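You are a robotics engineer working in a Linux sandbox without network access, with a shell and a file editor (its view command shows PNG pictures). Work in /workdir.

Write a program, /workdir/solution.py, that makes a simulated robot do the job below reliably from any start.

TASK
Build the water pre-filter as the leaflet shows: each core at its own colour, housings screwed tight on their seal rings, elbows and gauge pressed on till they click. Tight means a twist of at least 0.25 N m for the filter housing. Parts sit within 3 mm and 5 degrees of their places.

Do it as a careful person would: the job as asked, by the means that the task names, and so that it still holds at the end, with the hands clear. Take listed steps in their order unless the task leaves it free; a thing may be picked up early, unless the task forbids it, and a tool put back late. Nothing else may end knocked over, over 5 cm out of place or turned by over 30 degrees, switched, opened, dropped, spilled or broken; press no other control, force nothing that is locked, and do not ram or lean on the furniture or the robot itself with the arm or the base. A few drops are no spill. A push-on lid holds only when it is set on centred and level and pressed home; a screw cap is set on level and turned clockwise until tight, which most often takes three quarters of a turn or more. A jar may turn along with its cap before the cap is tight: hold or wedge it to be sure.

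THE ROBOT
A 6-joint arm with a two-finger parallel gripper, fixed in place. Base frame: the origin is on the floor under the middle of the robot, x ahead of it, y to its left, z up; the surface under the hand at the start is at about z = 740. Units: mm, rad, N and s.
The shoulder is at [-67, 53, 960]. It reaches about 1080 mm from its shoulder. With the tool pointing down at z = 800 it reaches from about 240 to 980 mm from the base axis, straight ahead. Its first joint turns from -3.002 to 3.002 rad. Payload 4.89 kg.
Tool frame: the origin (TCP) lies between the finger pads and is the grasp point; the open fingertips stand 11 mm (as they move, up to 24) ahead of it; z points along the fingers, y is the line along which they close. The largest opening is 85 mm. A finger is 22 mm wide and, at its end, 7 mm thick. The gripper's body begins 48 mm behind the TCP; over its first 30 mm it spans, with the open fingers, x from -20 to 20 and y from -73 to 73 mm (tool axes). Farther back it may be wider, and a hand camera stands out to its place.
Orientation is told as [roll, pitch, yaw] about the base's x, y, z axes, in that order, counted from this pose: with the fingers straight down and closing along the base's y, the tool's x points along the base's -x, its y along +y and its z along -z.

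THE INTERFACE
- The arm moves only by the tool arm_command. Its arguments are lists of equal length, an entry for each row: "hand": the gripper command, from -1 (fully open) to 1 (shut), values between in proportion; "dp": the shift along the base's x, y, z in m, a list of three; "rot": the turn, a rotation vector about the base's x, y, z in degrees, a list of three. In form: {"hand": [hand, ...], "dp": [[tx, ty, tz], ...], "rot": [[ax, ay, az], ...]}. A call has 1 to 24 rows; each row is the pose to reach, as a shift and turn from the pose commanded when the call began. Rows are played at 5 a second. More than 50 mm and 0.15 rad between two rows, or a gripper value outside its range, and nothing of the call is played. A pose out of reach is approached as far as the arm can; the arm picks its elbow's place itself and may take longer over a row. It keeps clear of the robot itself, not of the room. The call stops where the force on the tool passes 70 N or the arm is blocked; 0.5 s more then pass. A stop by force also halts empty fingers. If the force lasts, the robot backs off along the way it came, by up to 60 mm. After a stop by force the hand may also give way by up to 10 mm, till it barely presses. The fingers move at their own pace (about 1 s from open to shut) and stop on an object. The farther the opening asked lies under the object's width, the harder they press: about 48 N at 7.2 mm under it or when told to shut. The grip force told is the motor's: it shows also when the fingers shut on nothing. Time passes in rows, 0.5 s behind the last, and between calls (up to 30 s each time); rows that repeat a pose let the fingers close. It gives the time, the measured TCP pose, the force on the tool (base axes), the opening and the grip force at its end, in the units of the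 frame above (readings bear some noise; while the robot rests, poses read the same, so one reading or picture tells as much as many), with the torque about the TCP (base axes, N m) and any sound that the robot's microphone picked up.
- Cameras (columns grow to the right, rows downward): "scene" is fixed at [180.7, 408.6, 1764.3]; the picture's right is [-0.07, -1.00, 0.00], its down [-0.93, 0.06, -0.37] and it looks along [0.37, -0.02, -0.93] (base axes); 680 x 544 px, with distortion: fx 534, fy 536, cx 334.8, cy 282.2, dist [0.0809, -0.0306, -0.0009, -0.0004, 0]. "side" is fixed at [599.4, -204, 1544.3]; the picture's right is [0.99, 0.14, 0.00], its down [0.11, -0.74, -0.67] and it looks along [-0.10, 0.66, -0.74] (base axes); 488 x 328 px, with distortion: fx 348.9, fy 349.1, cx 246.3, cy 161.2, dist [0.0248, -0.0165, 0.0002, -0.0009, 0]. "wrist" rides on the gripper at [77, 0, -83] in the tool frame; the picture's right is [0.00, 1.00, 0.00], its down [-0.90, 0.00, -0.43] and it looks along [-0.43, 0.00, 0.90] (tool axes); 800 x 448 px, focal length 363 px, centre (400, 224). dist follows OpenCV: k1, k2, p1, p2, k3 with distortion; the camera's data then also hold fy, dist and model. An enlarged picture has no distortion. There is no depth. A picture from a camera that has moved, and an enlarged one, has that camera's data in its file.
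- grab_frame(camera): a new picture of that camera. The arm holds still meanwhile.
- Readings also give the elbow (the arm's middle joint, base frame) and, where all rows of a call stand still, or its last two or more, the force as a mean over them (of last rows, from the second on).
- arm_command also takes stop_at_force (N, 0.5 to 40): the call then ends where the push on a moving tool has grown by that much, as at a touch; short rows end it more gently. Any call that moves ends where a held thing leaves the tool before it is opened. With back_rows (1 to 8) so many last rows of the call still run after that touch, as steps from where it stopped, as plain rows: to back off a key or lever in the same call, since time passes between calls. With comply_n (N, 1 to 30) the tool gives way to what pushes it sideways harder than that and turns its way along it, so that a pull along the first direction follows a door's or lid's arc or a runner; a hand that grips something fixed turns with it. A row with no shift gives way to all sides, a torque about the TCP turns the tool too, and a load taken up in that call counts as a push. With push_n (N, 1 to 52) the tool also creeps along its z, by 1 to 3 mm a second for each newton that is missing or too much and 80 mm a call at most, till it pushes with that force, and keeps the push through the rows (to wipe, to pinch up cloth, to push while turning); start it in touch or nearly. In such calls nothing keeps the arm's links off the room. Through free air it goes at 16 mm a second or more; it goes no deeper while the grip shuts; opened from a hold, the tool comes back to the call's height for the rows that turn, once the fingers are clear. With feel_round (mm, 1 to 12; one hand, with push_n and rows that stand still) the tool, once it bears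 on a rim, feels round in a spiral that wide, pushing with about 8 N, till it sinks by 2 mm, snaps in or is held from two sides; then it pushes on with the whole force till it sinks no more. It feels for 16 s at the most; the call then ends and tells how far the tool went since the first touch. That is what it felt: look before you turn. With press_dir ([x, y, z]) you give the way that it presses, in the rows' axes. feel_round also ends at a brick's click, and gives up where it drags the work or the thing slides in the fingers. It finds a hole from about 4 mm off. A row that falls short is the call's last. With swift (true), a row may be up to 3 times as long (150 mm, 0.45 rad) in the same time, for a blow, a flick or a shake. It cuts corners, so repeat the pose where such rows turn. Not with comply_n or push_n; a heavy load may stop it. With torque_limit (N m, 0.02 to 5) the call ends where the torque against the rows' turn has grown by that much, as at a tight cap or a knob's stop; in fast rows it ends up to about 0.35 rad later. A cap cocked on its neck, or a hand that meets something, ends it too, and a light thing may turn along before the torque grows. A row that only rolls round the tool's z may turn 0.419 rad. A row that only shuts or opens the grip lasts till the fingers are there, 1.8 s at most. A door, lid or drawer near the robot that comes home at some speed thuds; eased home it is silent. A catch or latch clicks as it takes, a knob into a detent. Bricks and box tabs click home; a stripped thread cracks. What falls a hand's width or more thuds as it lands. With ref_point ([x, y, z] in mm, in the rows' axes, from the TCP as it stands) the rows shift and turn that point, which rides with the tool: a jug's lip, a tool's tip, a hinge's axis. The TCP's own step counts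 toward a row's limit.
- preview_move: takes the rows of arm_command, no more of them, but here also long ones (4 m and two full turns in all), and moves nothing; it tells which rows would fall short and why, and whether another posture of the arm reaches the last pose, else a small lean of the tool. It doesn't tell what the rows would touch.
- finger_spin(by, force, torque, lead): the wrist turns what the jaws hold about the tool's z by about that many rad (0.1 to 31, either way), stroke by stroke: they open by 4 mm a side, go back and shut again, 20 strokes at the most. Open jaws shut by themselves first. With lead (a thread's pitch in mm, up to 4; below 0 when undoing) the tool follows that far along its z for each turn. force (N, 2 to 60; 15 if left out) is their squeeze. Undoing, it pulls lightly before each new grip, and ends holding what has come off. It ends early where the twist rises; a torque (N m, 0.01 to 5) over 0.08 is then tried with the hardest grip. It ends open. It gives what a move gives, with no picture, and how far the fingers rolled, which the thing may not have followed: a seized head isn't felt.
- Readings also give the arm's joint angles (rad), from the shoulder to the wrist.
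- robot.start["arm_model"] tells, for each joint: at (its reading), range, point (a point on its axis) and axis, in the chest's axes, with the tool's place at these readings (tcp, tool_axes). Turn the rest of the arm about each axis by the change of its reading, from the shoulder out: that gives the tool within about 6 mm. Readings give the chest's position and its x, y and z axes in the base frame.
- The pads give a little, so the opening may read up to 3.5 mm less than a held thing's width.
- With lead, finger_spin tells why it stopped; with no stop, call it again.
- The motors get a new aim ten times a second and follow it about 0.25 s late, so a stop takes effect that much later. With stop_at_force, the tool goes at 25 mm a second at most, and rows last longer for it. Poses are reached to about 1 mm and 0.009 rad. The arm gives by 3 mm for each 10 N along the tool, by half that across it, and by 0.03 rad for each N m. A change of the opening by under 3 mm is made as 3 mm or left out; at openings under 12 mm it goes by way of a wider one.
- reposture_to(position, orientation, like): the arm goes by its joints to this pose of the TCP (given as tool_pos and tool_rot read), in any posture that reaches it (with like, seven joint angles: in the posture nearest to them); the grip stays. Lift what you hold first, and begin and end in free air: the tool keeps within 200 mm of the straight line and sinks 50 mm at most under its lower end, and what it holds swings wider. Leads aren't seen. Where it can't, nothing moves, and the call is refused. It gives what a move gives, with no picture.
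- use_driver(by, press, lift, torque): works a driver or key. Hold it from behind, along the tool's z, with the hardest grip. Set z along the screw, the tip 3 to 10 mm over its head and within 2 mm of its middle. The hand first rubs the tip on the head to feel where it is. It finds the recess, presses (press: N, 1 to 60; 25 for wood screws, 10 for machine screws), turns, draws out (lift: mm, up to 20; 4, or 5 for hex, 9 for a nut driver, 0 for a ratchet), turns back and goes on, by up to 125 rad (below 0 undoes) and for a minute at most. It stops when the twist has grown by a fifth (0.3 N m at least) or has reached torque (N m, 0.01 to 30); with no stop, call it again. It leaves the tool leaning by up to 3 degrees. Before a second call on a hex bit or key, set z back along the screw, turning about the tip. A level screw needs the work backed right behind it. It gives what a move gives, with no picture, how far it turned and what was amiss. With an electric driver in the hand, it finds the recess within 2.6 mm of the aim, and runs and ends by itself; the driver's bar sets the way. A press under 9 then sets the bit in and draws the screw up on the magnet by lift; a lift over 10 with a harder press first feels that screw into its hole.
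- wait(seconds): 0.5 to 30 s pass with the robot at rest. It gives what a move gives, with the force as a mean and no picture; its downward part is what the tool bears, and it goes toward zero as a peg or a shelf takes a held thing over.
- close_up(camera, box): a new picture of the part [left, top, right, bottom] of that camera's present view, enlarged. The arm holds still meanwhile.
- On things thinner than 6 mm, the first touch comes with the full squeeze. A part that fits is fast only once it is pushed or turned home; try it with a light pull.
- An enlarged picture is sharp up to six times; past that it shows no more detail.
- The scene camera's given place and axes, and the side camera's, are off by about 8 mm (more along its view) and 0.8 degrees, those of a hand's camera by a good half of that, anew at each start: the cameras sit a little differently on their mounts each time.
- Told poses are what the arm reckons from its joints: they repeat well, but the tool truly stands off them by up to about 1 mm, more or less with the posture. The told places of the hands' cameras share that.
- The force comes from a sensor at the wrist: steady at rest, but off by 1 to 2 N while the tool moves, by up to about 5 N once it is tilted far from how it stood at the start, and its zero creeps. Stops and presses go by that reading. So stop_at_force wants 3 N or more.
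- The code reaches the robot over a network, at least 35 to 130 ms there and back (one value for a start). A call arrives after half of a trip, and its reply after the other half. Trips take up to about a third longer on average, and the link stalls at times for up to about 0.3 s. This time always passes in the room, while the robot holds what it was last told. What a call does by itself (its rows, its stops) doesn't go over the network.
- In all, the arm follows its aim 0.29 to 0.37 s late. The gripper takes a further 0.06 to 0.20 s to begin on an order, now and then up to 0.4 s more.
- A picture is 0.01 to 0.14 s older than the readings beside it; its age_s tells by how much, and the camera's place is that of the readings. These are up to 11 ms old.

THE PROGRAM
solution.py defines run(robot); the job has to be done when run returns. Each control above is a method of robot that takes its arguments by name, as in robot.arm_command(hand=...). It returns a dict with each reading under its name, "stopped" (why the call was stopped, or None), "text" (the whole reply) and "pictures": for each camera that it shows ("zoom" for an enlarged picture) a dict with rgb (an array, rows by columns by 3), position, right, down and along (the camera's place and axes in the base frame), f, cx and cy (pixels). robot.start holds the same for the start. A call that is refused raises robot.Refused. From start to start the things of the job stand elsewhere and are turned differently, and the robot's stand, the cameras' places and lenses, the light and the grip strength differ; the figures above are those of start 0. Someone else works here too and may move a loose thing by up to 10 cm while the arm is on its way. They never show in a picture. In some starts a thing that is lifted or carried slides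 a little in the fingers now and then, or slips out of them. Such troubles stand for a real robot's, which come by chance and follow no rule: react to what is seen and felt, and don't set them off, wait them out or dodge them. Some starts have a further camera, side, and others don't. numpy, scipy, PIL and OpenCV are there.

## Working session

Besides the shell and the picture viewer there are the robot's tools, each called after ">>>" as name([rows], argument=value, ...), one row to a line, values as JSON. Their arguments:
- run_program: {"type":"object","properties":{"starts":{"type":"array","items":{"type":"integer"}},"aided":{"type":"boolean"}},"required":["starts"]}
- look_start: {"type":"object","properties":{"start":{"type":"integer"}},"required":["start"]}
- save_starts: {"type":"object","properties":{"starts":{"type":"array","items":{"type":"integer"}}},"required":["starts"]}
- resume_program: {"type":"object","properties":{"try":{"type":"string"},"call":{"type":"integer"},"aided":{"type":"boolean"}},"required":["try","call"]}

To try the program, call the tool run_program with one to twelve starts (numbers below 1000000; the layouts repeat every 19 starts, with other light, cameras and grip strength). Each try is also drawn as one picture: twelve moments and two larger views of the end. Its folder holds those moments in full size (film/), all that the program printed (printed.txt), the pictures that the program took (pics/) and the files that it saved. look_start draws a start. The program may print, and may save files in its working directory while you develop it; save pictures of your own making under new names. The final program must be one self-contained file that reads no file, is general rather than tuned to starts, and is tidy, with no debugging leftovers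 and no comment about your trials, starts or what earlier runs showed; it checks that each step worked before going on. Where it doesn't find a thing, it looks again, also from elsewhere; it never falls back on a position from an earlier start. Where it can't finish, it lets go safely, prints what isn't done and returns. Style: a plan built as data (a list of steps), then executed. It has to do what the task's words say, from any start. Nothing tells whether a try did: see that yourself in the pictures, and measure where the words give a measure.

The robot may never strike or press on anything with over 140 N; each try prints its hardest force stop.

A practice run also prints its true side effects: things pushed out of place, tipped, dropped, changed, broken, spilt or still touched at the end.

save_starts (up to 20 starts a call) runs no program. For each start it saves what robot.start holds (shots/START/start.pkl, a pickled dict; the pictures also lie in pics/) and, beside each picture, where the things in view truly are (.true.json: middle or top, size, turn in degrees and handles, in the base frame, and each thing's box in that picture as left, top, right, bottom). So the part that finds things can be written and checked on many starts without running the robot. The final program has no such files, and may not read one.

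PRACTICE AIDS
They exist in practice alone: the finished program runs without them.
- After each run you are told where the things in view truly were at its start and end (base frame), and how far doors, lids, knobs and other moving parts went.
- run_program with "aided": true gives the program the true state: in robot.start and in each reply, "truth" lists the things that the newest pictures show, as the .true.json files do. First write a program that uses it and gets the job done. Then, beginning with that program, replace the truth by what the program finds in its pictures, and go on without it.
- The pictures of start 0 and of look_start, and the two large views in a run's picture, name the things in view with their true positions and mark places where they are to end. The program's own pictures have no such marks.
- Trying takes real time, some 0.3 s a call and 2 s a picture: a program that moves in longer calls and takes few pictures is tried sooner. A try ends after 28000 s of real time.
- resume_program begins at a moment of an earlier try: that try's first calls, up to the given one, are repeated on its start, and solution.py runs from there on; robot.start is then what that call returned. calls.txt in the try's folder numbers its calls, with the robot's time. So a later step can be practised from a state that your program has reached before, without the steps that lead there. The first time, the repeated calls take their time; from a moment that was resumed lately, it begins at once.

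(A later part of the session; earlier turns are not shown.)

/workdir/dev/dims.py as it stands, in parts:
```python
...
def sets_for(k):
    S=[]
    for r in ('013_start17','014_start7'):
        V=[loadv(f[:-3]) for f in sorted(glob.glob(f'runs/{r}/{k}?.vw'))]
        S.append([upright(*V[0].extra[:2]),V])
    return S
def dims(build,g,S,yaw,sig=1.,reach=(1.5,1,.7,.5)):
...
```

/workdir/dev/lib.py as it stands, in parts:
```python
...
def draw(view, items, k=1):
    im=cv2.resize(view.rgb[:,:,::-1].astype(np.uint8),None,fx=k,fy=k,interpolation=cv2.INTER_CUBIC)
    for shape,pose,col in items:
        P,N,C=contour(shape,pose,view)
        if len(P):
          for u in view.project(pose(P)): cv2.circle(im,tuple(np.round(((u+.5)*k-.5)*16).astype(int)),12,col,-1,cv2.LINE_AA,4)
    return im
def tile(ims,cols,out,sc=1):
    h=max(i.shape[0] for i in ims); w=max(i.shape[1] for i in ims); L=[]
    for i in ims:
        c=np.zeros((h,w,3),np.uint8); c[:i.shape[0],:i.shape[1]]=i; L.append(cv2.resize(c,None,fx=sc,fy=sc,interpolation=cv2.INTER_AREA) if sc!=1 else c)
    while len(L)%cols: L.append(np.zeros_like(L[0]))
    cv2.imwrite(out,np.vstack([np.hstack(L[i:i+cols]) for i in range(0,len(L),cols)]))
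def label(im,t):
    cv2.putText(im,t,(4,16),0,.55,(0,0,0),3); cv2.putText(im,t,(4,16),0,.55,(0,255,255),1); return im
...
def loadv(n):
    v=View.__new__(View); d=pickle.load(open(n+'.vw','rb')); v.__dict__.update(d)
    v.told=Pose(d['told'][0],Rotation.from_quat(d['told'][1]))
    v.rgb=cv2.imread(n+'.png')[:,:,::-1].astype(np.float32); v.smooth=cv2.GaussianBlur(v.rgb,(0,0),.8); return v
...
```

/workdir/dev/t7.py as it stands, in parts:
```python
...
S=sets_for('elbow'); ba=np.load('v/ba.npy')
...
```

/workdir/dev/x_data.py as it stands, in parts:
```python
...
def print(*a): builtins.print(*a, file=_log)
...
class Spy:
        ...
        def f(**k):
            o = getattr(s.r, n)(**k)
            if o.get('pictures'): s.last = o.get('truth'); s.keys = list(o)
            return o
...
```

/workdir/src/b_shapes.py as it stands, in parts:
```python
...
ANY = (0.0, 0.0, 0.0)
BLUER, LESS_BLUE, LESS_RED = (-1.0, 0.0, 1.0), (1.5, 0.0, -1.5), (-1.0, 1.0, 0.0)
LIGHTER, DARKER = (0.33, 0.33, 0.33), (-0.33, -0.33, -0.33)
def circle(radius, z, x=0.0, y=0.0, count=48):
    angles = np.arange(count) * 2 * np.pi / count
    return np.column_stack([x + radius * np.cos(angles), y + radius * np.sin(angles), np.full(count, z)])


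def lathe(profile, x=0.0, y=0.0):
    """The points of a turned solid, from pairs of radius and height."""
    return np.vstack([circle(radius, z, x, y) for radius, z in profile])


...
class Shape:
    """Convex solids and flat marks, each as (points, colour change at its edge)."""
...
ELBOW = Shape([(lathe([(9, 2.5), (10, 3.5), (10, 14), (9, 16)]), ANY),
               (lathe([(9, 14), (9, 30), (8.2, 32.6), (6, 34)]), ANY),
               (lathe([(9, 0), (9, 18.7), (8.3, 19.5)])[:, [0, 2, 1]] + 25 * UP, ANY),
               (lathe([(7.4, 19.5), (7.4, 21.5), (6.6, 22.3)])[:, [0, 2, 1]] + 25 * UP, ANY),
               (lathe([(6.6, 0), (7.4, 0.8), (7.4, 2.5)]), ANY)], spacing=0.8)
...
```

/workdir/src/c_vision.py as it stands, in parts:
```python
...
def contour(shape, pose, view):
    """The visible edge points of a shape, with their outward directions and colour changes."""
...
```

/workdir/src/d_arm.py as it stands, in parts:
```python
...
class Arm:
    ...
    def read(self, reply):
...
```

```bash
cd /workdir && cat dev/t6.py dev/dims.py dev/t7.py; cat dev/t4.py; ls runs/013_start17 runs/010_start16 runs/007_start16 runs/006_start16
```

```text
exec(open('/workdir/dev/lib.py').read())
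SH={'ring':RING,'orange':CORE,'black':CORE,'housing':HOUSING,'elbow':ELBOW,'gauge':GAUGE}
ims=[]
for k in sys.argv[1:]:
  for r in ('013_start17','014_start7'):
    V=[loadv(f[:-3]) for f in sorted(glob.glob(f'runs/{r}/{k}?.vw'))]
    P0=upright(*V[0].extra[:2]); sh=SH[k]
    yaw=10 if k in('elbow','gauge') else .01
    P,sup=fit(sh,P0,V,(3,3,3,.1,.1,yaw))
    print(k,r,P.pos-P0.pos,round(P.yaw-P0.yaw,1),round(sup,2))
    for v in V:
        Q,s=fit(sh,P,[v],(3,3,5,.1,.1,yaw)); print('    ',Q.pos-P.pos,round(Q.yaw-P.yaw,1),round(s,2))
    if r.endswith('17'): ims+=[draw(v,[(sh,P,(0,255,255))]) for v in V[:3]]
    else: ims+=[draw(v,[(sh,P,(0,255,255))]) for v in V[2:]]
tile([i[:,100:700] for i in ims],3,'v/a.png')
exec(open('/workdir/dev/lib.py').read())
from scipy.spatial import cKDTree
def sets_for(k):
    S=[]
    for r in ('013_start17','014_start7'):
        V=[loadv(f[:-3]) for f in sorted(glob.glob(f'runs/{r}/{k}?.vw'))]
        S.append([upright(*V[0].extra[:2]),V])
    return S
def dims(build,g,S,yaw,sig=1.,reach=(1.5,1,.7,.5)):
    g0=np.array(g,float); g=g0.copy()
    for s in S: s[0]=fit(build(g),s[0],s[1],(3,3,.01,.01,.01,yaw))[0]
    V=[(i,v) for i,s in enumerate(S) for v in s[1]]
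    x=np.r_[g,np.zeros(3*len(S)+2*len(V))]; n=len(g)
    def pose(x,j):
        i=V[j][0]; a=x[n+3*i:n+3*i+3]; b=x[n+3*len(S)+2*j:][:2]
        return S[i][0].moved(np.r_[a[:2]+b,0,0,0,a[2]*(yaw>1)])
    for rc in reach:
        E=[]
        for j,(i,v) in enumerate(V):
            P=pose(x,j); p,nn,c=contour(build(x[:n]),P,v); sc=v.scale(P.pos)
            e,ok=find_edges(v,v.project(P(p)),nn,c,rc*sc); E.append((e[ok],sc))
        def res(x):
            sh=replace(build(x[:n]),spacing=.3); R=[]
            for j,(i,v) in enumerate(V):
                P=pose(x,j); w=copy.copy(v); w.unhidden=lambda px,so,margin=2:np.ones(len(px),bool)
                p,nn,c=contour(sh,P,w); u=v.project(P(p))
                k=cKDTree(u).query(E[j][0])[1]; R.append(((u[k]-E[j][0])*nn[k]).sum(1)/E[j][1])
            return np.concatenate(R)
        def cost(x):
            r=res(x)/(rc/4); return np.r_[np.sign(r)*np.sqrt(np.log1p(r*r)),(x[:n]-g0)/sig,x[n+3*len(S):]/.1,x[n:n+3*len(S)]/5]
        def jac(x):
            return np.array([(cost(x+d)-cost(x-d))/.1 for d in np.eye(len(x))*.05]).T
        for it in range(3): x=x-np.linalg.lstsq(jac(x),cost(x),rcond=None)[0]*.7
        print(x[:n],'med',np.median(abs(res(x))).round(3),flush=True)
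    return x[:n],[(v,pose(x,j)) for j,(i,v) in enumerate(V)]
exec(open('/workdir/dev/dims.py').read())
def elbow(g):
    rb,z0,z1,ru,zs,zt,rt,rm,ro,zo,lo,rc,lc,rf=g
    side=lambda pr: lathe(pr)[:,[0,2,1]]+zo*UP
    return Shape([(lathe([(rb-.8,z0),(rb,z0+.8),(rb,z1),(ru,z1+1.5)]),ANY),(lathe([(ru,z1),(ru,zs),(rm,(zs+zt)/2+.7),(rt,zt)]),ANY),
      (side([(ro,0),(ro,lo-.7),(ro-.7,lo)]),ANY),(side([(rc,lo),(rc,lc-.7),(rc-.7,lc)]),ANY),(lathe([(rf-.7,0),(rf,.7),(rf,z0)]),ANY)],spacing=.8)
S=sets_for('elbow'); ba=np.load('v/ba.npy')
for r,m,P in (('004_start16',ba[7:13],upright((687.5,210.3,744),-44)),('004_start3',ba[16:22],upright((573,254.8,744),-45))):
    V=[View(load(f'runs/{r}/{n}'),m) for n in ('elbow_top_5','elbow_top2_5','elbow_low_5')]
    if r.endswith('16'): V.append(View(load('runs/010_start16/e_0'),m))
    for o in (0,1):
        Q=slide(ELBOW,P.moved(np.r_[heading(-44.5)*60*o,0,0,0]),V[0],6); Q,s=fit(ELBOW,Q,V,(3,3,.01,.01,.01,5))
        if s>.5: S.append([Q,V]); print(r,o,s)
g,VP=dims(elbow,[9.8,2.5,14,9,30,34,6,8.2,8.3,25,19.3,6.8,22,7],S,10)
tile([draw(v,[(elbow(g),P,(0,255,255))])[:,100:700] for v,P in VP[8:]],3,'v/a.png')
exec(open('/workdir/dev/lib.py').read())
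def t1(rgb):
    b=blueness(rgb); return np.where(b>.35,-1,b)
def t2(rgb):
    b=blueness(rgb); return np.where(b>.35,-1,b)+.15*np.log(rgb.mean(-1)+10)
def t3(rgb):
    b=blueness(rgb); return np.where(b>.35,-1,b)+.3*np.log(rgb.mean(-1)+10)
on=[(18,15),(18,50),(18,90)]
S=[(t1,on,[([(38,15),(38,90)],.55),([(70,50)],.75)],0.02),(t2,on,[([(38,15),(38,90)],.55),([(70,50)],.75)],0.02),(t2,[(18,15),(18,50)],[([(38,15),(38,50)],.55),([(68,50)],.82)],0.02),(t3,[(18,15),(18,50)],[([(38,15),(38,50)],.55),([(68,50)],.82)],0.02)]
for s in range(0,38):
    st=pickle.load(open(f'shots/{s}/start.pkl','rb')); v=View(st['pictures'][sys.argv[1]]); T=truth(s)
    out=f'{s:2d}'
    for sig in S:
        C=spots(v,sig,60); r=[]
        for t in T:
            if t['name']=='filter housing':
                i=[i for i,c in enumerate(C) if apart(c,t['centre'])<40]
                r.append(str(i[0]) if i else '-' if v.inside(v.project(np.array(t['centre']))) else 'x')
        out+=f' | {",".join(r):9s}/{len(C):2d}'
    print(out)
runs/006_start16:
calls.txt
film
film.png
pics
printed.txt
r_down.pkl
r_down.png
r_end.pkl
r_end.png
r_lift.pkl
r_lift.png
r_open.pkl
r_open.png
r_over2.pkl
r_over2.png
r_w0.pkl
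r_w0.png
r_w1.pkl
r_w1.png
r_w2.pkl
r_w2.png
r_w3.pkl
r_w3.png
r_w4.pkl
r_w4.png
r_w5.pkl
r_w5.png
r_wend.pkl
r_wend.png
solution.py

runs/007_start16:
c_0.pkl
c_0.png
c_1.pkl
c_1.png
c_2.pkl
c_2.png
c_3.pkl
c_3.png
c_4.pkl
c_4.png
calls.txt
film
film.png
h_0.pkl
h_0.png
h_1.pkl
h_1.png
h_2.pkl
h_2.png
h_3.pkl
h_3.png
h_4.pkl
h_4.png
h_5.pkl
h_5.png
pics
printed.txt
solution.py

runs/010_start16:
calls.txt
e_0.pkl
e_0.png
e_1.pkl
e_1.png
e_2.pkl
e_2.png
e_3.pkl
e_3.png
e_4.pkl
e_4.png
e_5.pkl
e_5.png
film
film.png
g_0.pkl
g_0.png
g_1.pkl
g_1.png
g_2.pkl
g_2.png
g_3.pkl
g_3.png
g_4.pkl
g_4.png
g_5.pkl
g_5.png
pics
printed.txt
solution.py

runs/013_start17:
black0.png
black0.vw
black1.png
black1.vw
calls.txt
elbow0.png
elbow0.vw
elbow1.png
elbow1.vw
elbow2.png
elbow2.vw
elbow3.png
elbow3.vw
elbow4.png
elbow4.vw
film
film.png
gauge0.png
gauge0.vw
gauge1.png
gauge1.vw
gauge2.png
gauge2.vw
gauge3.png
gauge3.vw
gauge4.png
gauge4.vw
housing0.png
housing0.vw
housing1.png
housing1.vw
housing2.png
housing2.vw
housing3.png
housing3.vw
housing4.png
housing4.vw
log.txt
orange0.png
orange0.vw
orange1.png
orange1.vw
orange2.png
orange2.vw
orange3.png
orange3.vw
orange4.png
orange4.vw
pics
printed.txt
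ring0.png
ring0.vw
ring1.png
ring1.vw
ring2.png
ring2.vw
ring3.png
ring3.vw
ring4.png
ring4.vw
solution.py
survey0.png
survey0.vw
survey1.png
survey1.vw
```

View /workdir/start0/pics/000_scene.png

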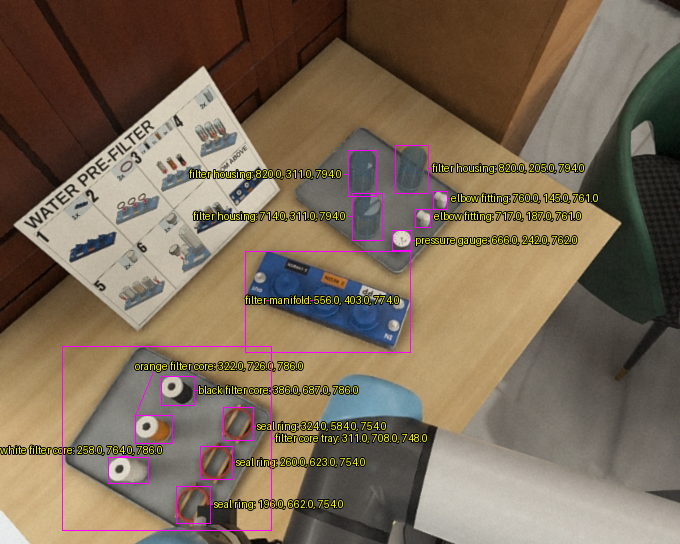

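```bash
cd /workdir && python - <<'E'
import re
s=open('dev/t7.py').read()
s=s.replace("        if s>.5: S.append([Q,V]); print(r,o,s)","        W=[v for v in V if len(contour(ELBOW,Q,v)[0])>60]\n        if s>.5 and len(W)>1: S.append([Q,W]); print(r,o,s,len(W))")
open('dev/t7.py','w').write(s)
E
time python dev/t7.py; cp v/a.png v/elb.png; python dev/t6.py ring orange black housing
```

```text
004_start16 0 0.7068273092369478 4
004_start3 0 0.7458563535911602 3
[ 9.82  3.15 14.48  9.03 29.83 33.55  7.12  8.2   8.51 24.8  18.77  6.77 21.97  7.6 ] med 0.059
[ 9.82  3.26 14.13  9.02 29.95 33.45  7.32  8.21  8.52 24.79 18.77  6.8  21.97  8.55] med 0.05
[ 9.8   3.28 14.6   9.01 30.05 33.42  7.32  8.22  8.52 24.84 18.78  6.78 21.97  8.74] med 0.046
[ 9.8   3.4  14.83  9.01 30.16 33.31  7.47  8.25  8.51 24.92 18.75  6.78 21.96  8.79] med 0.042
ring 013_start17 [0.72 1.33 0.01] -0.0 0.99
     [0.14 0.02 0.12] 0.0 0.99
     [-0.23  0.55  0.54] 0.0 1.0
     [-0.09 -0.15  0.42] -0.0 1.0
     [-0.12 -0.33  0.31] 0.0 1.0
     [-0.07  0.04 -0.11] 0.0 1.0
ring 014_start7 [-0.41 -0.97  0.03] -0.0 0.9
     [ 0.08 -0.07  0.05] 0.0 1.0
     [0.09 0.83 0.74] 0.0 1.0
     [-0.07 -0.07 -0.07] 0.0 1.0
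     [ 0.12 -0.66  0.81] 0.0 1.0
     [-0.04  0.24 -0.07] 0.0 1.0
orange 013_start17 [ 1.33  1.22 -0.34] 0.0 0.78
     [ 1.37 -1.7  -3.44] -0.0 0.86
     [ 2.68 -3.12 -3.34] 0.0 0.73
     [ 0.33  0.2  -0.52] -0.0 0.81
     [-0.49  0.38 -0.72] 0.0 0.76
     [-0.32  0.47 -1.03] 0.0 0.98
orange 014_start7 [ 0.47 -0.98 -0.77] 0.0 0.79
     [ 1.56 -1.81 -3.65] 0.0 0.86
     [ 2.56 -2.97 -3.17] 0.0 0.74
     [-0.05  0.14 -0.45] -0.0 0.82
     [-0.75  0.26 -0.53] 0.0 0.78
     [-0.06  0.44 -0.87] 0.0 0.99
black 013_start17 [ 1.36  1.55 -1.39] -0.0 0.87
     [0.01 0.   0.09] -0.0 0.87
     [-0.18 -0.12  0.21] -0.0 0.83
black 014_start7 [ 1.6   0.25 -3.28] -0.0 0.89
     [ 0.31  0.23 -0.91] -0.0 0.95
     [ 0.56  0.52 -0.47] -0.0 0.84
housing 013_start17 [ 0.99  1.1  -1.44] -0.0 0.49
     [ 0.31  0.05 -1.55] 0.0 0.68
     [-1.26  1.93  1.69] 0.0 0.59
     [-0.03  0.61 -0.09] -0.0 0.56
     [ 0.15 -0.69  0.6 ] -0.0 0.67
     [ 0.22 -0.08 -1.29] 0.0 0.68
housing 014_start7 [-0.54 -1.26 -1.66] -0.0 0.5
     [ 0.15 -0.07 -1.09] 0.0 0.72
     [-1.36  1.8   2.  ] 0.0 0.62
     [-0.1   0.07  0.05] -0.0 0.57
     [ 1.2  -1.55  1.74] -0.0 0.66
     [ 0.48 -0.14 -1.78] 0.0 0.69
real	0m34.328s
user	0m34.306s
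sys	0m0.358s
```

View /workdir/v/elb.png

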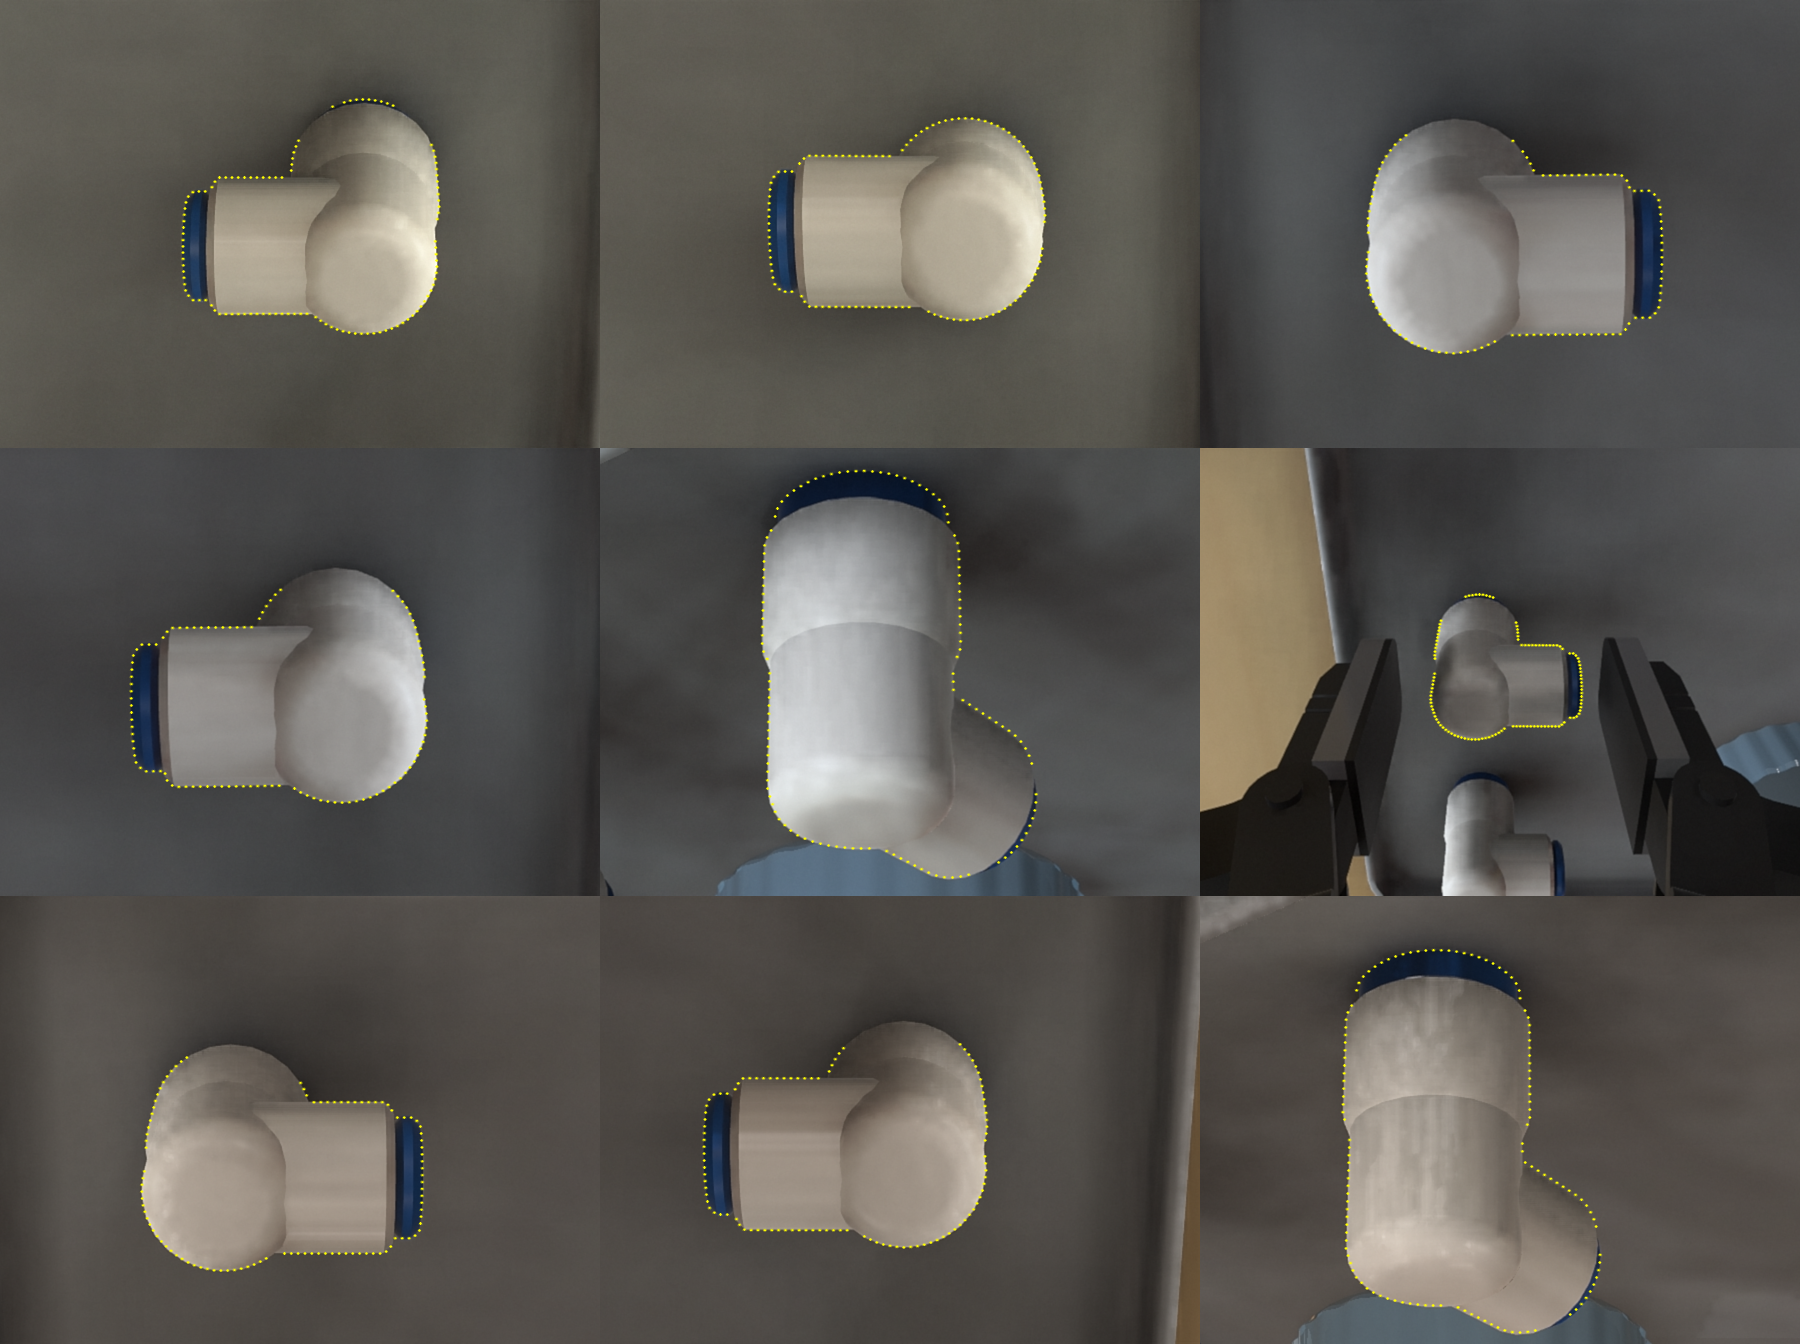

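View /workdir/v/a.png

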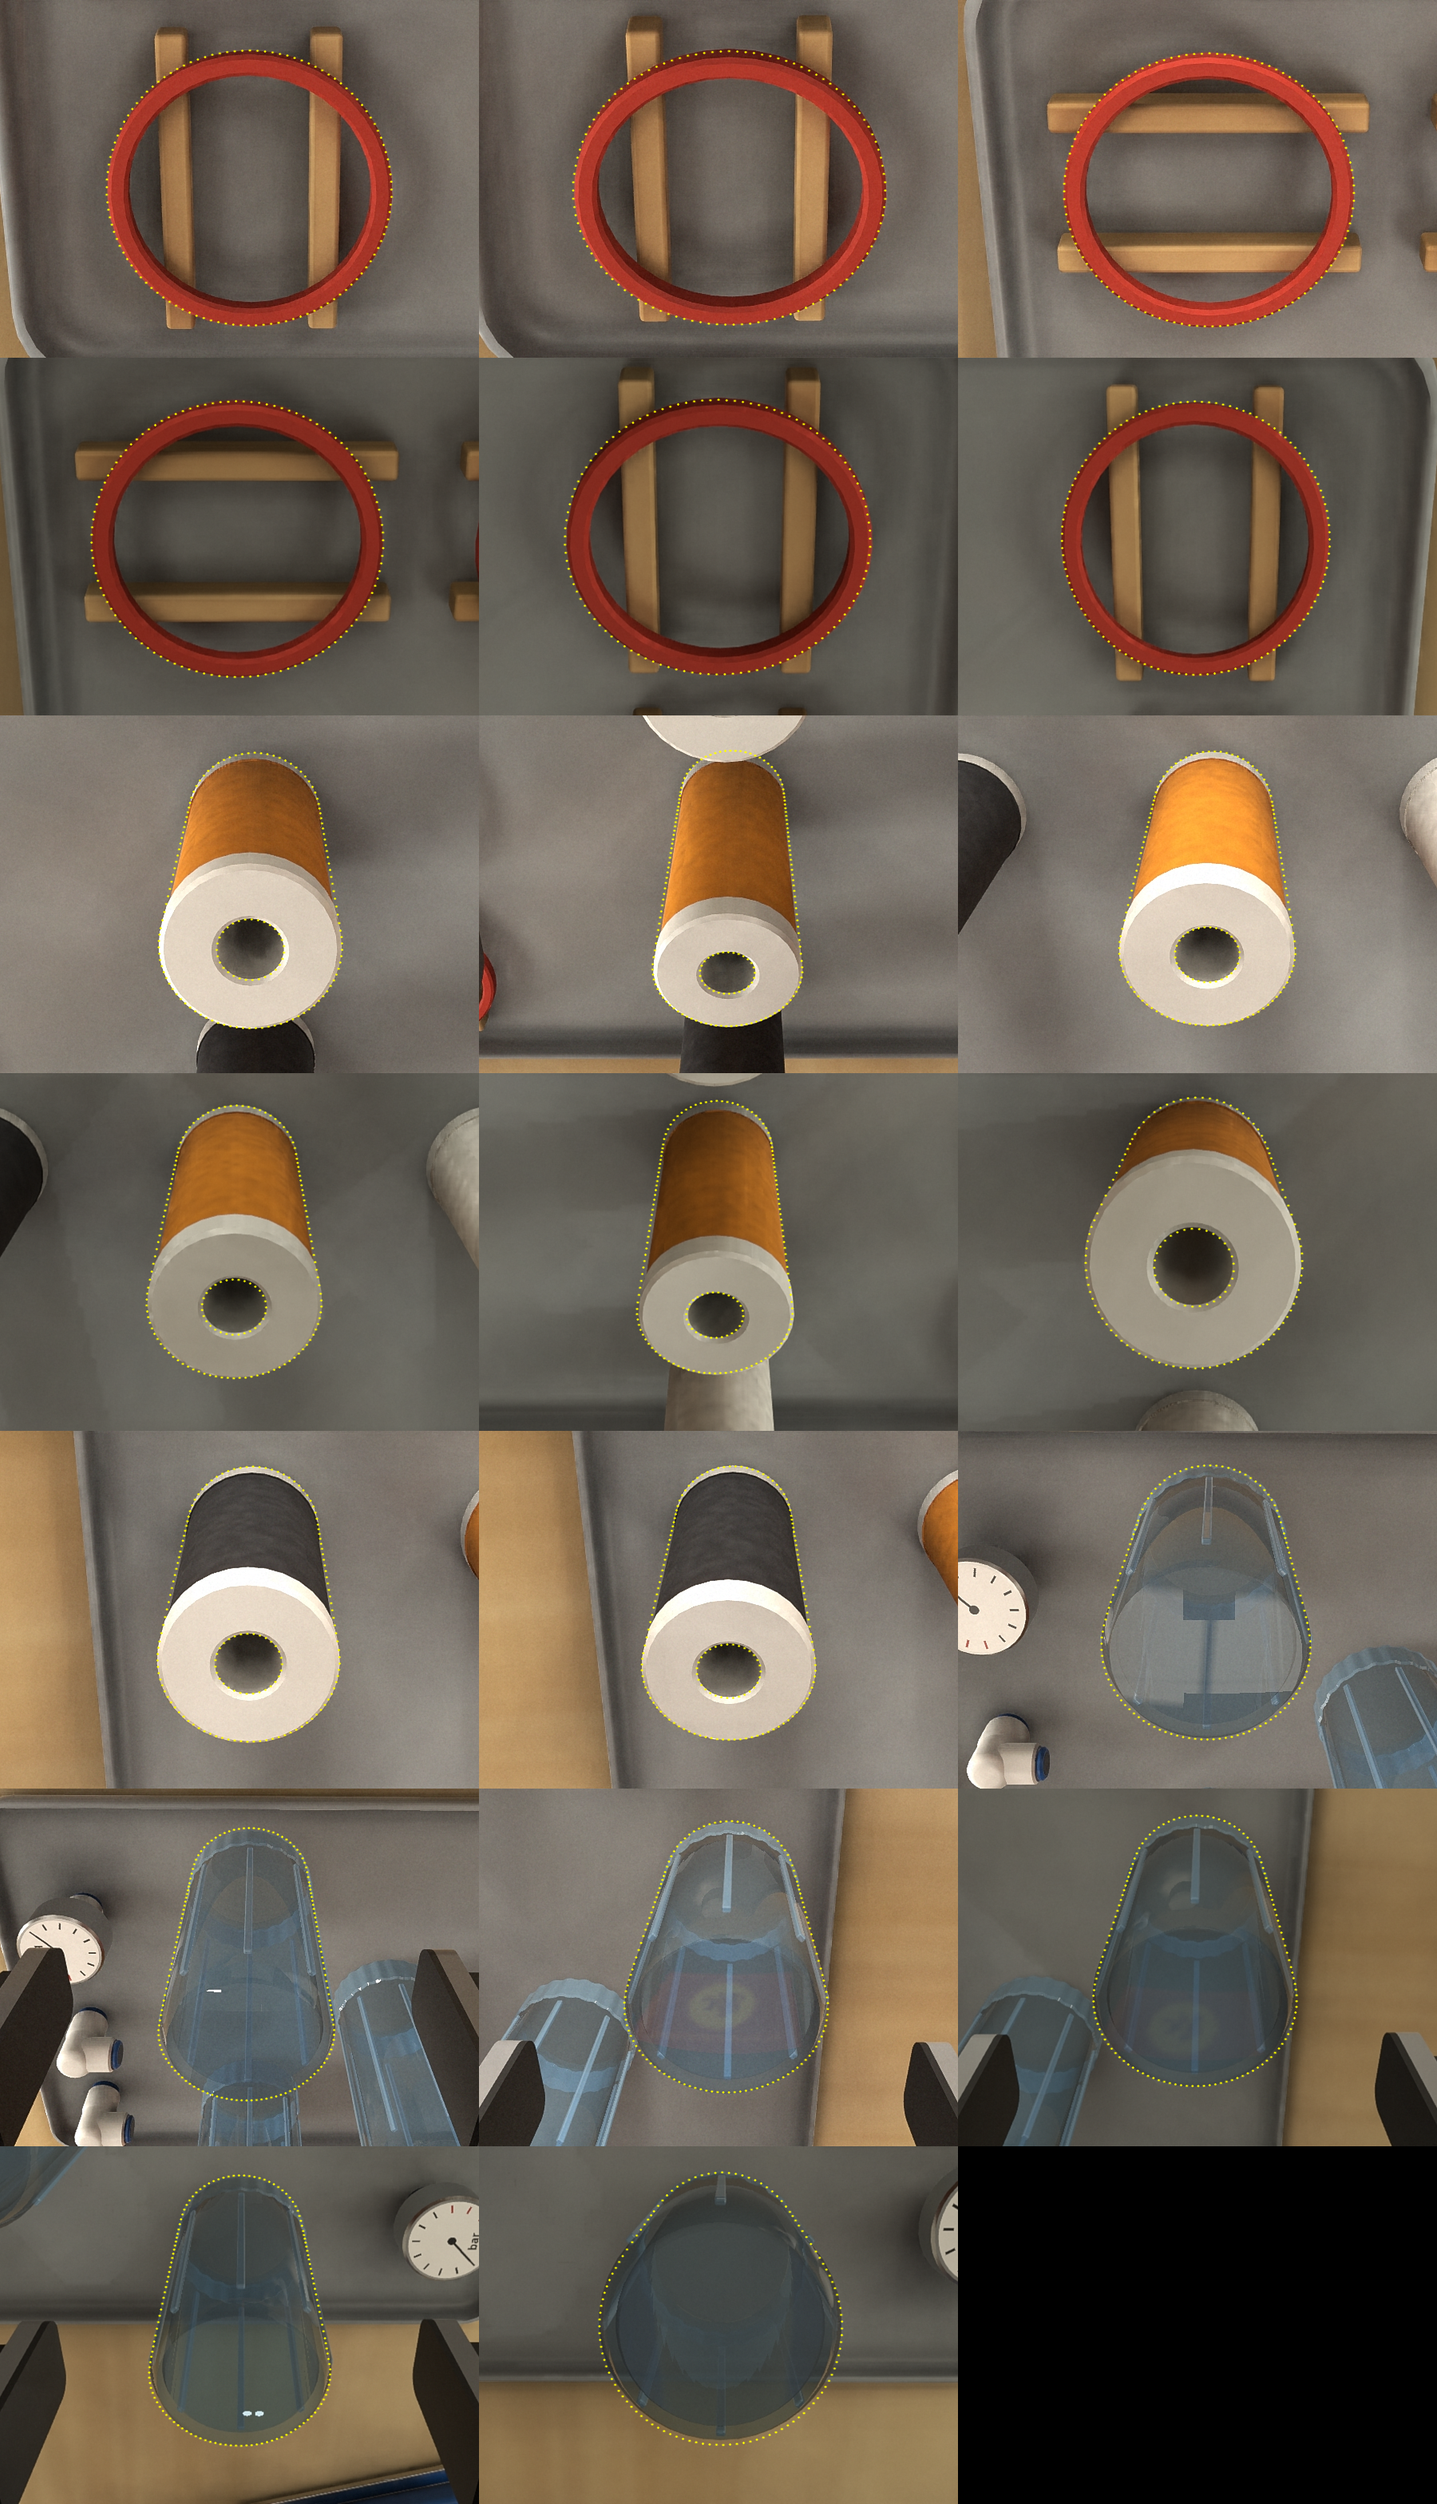

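```bash
cd /workdir && cat > dev/t8.py <<'E'
exec(open('/workdir/dev/dims.py').read())
def core(g):
    rc,rb,h0,h1,top,rh,zh=g
    return Shape([(lathe([(rc-.7,0),(rc,.7),(rc,h0)]),ANY),(lathe([(rb,h0),(rb,h1)]),ANY),(lathe([(rc,h1),(rc,top-.7),(rc-.7,top)]),ANY)],[(circle(rh,zh),LIGHTER)])
def housing(g):
    rc,hc,r0,r1,h1,r2,top=g
    return Shape([(lathe([(rc,0),(rc,hc)]),LESS_BLUE),(lathe([(r0,hc),(r1,h1),(r2,top)]),LESS_BLUE)],spacing=2)
def ring(g):
    r,c,h=g
    return Shape([(lathe([(r-c,0),(r,1.3),(r,h-1.3),(r-c,h)]),LESS_RED)])
ims=[]
g,VP=dims(core,[18,17.3,4,81,85,6.6,84.3],sets_for('orange')+sets_for('black'),.01)
ims+=[draw(v,[(core(g),P,(0,255,255))])[:,150:650] for v,P in VP[1:5]]
g,VP=dims(housing,[28.5,14,26.8,26.5,97,24.5,101],sets_for('housing'),.01)
ims+=[draw(v,[(housing(g),P,(0,255,255))])[:,150:650] for v,P in VP[1:5]]
g,VP=dims(ring,[28.2,1,5],sets_for('ring'),.01)
ims+=[loadv(f'runs/{r}/gauge{i}').rgb[:,150:650,::-1].astype(np.uint8) for r in ('013_start17','014_start7') for i in (1,2)]
tile(ims,4,'v/a.png',.8)
E
time python dev/t8.py
```

```text
[17.93 17.38  2.92 80.77 84.44  6.56 83.76] med 0.064
[17.93 17.39  2.51 80.73 84.4   6.57 83.71] med 0.057
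[17.92 17.38  2.48 80.66 84.41  6.57 83.7 ] med 0.047
[17.93 17.38  3.21 80.6  84.4   6.57 83.69] med 0.046
[28.84 15.09 26.63 26.89 95.66 24.92 99.66] med 0.228
[28.97 15.64 26.86 27.03 95.27 24.88 99.62] med 0.195
[29.02 15.92 26.86 27.08 95.13 24.87 99.59] med 0.178
[29.05 16.22 26.83 27.11 95.06 24.88 99.55] med 0.156
[28.18  0.87  5.24] med 0.058
[28.16  0.85  5.37] med 0.047
[28.13  0.87  5.51] med 0.041
[28.11  0.89  5.62] med 0.039
real	0m31.540s
user	0m34.263s
sys	0m0.302s
```

View /workdir/v/a.png

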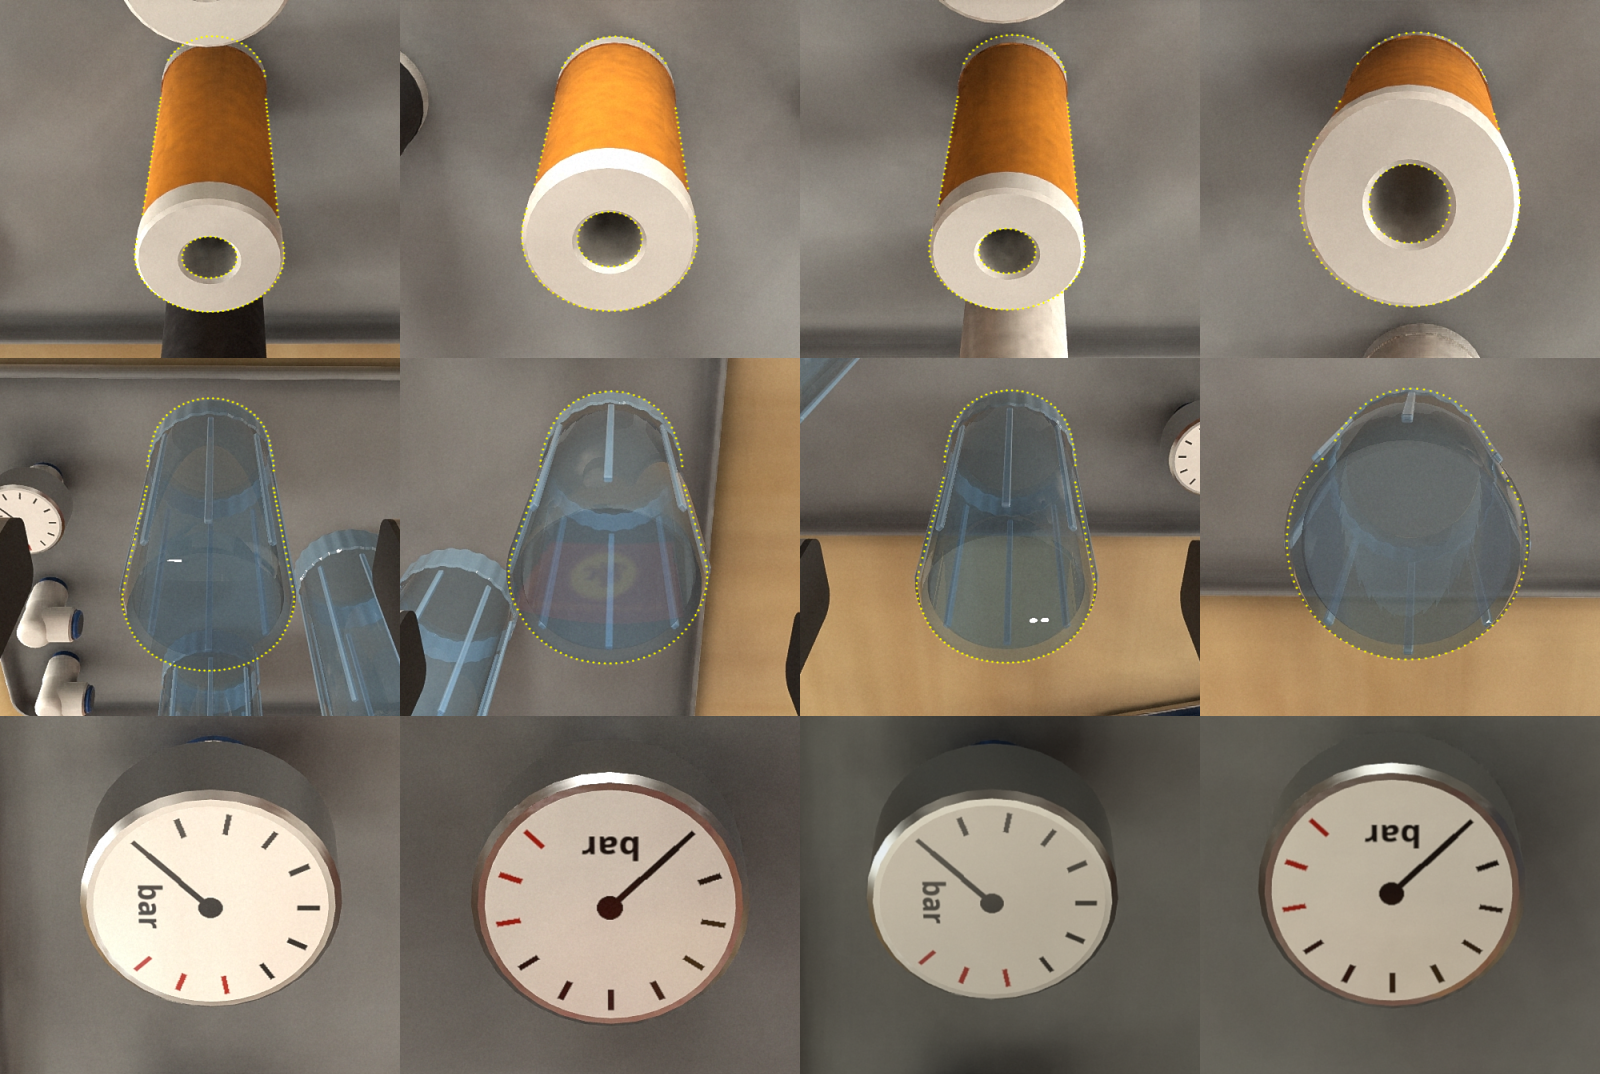

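```bash
cd /workdir && ls runs/004_start16 | grep gauge | grep png; python - <<'E'
exec(open('/workdir/dev/lib.py').read())
ims=[label(cv2.imread(f'runs/010_start16/{n}.png'),n) for n in ('g_1','g_2','g_3','e_1','e_2','e_3')]
ims+=[label(cv2.imread(f),f[-22:]) for f in sorted(glob.glob('runs/004_start*/gauge_low_5.png'))]
ims+=[label(cv2.imread('runs/013_start17/gauge3.png'),'3')]
tile(ims,3,'v/a.png',.75)
E
```

```text
gauge_top_5.png
```

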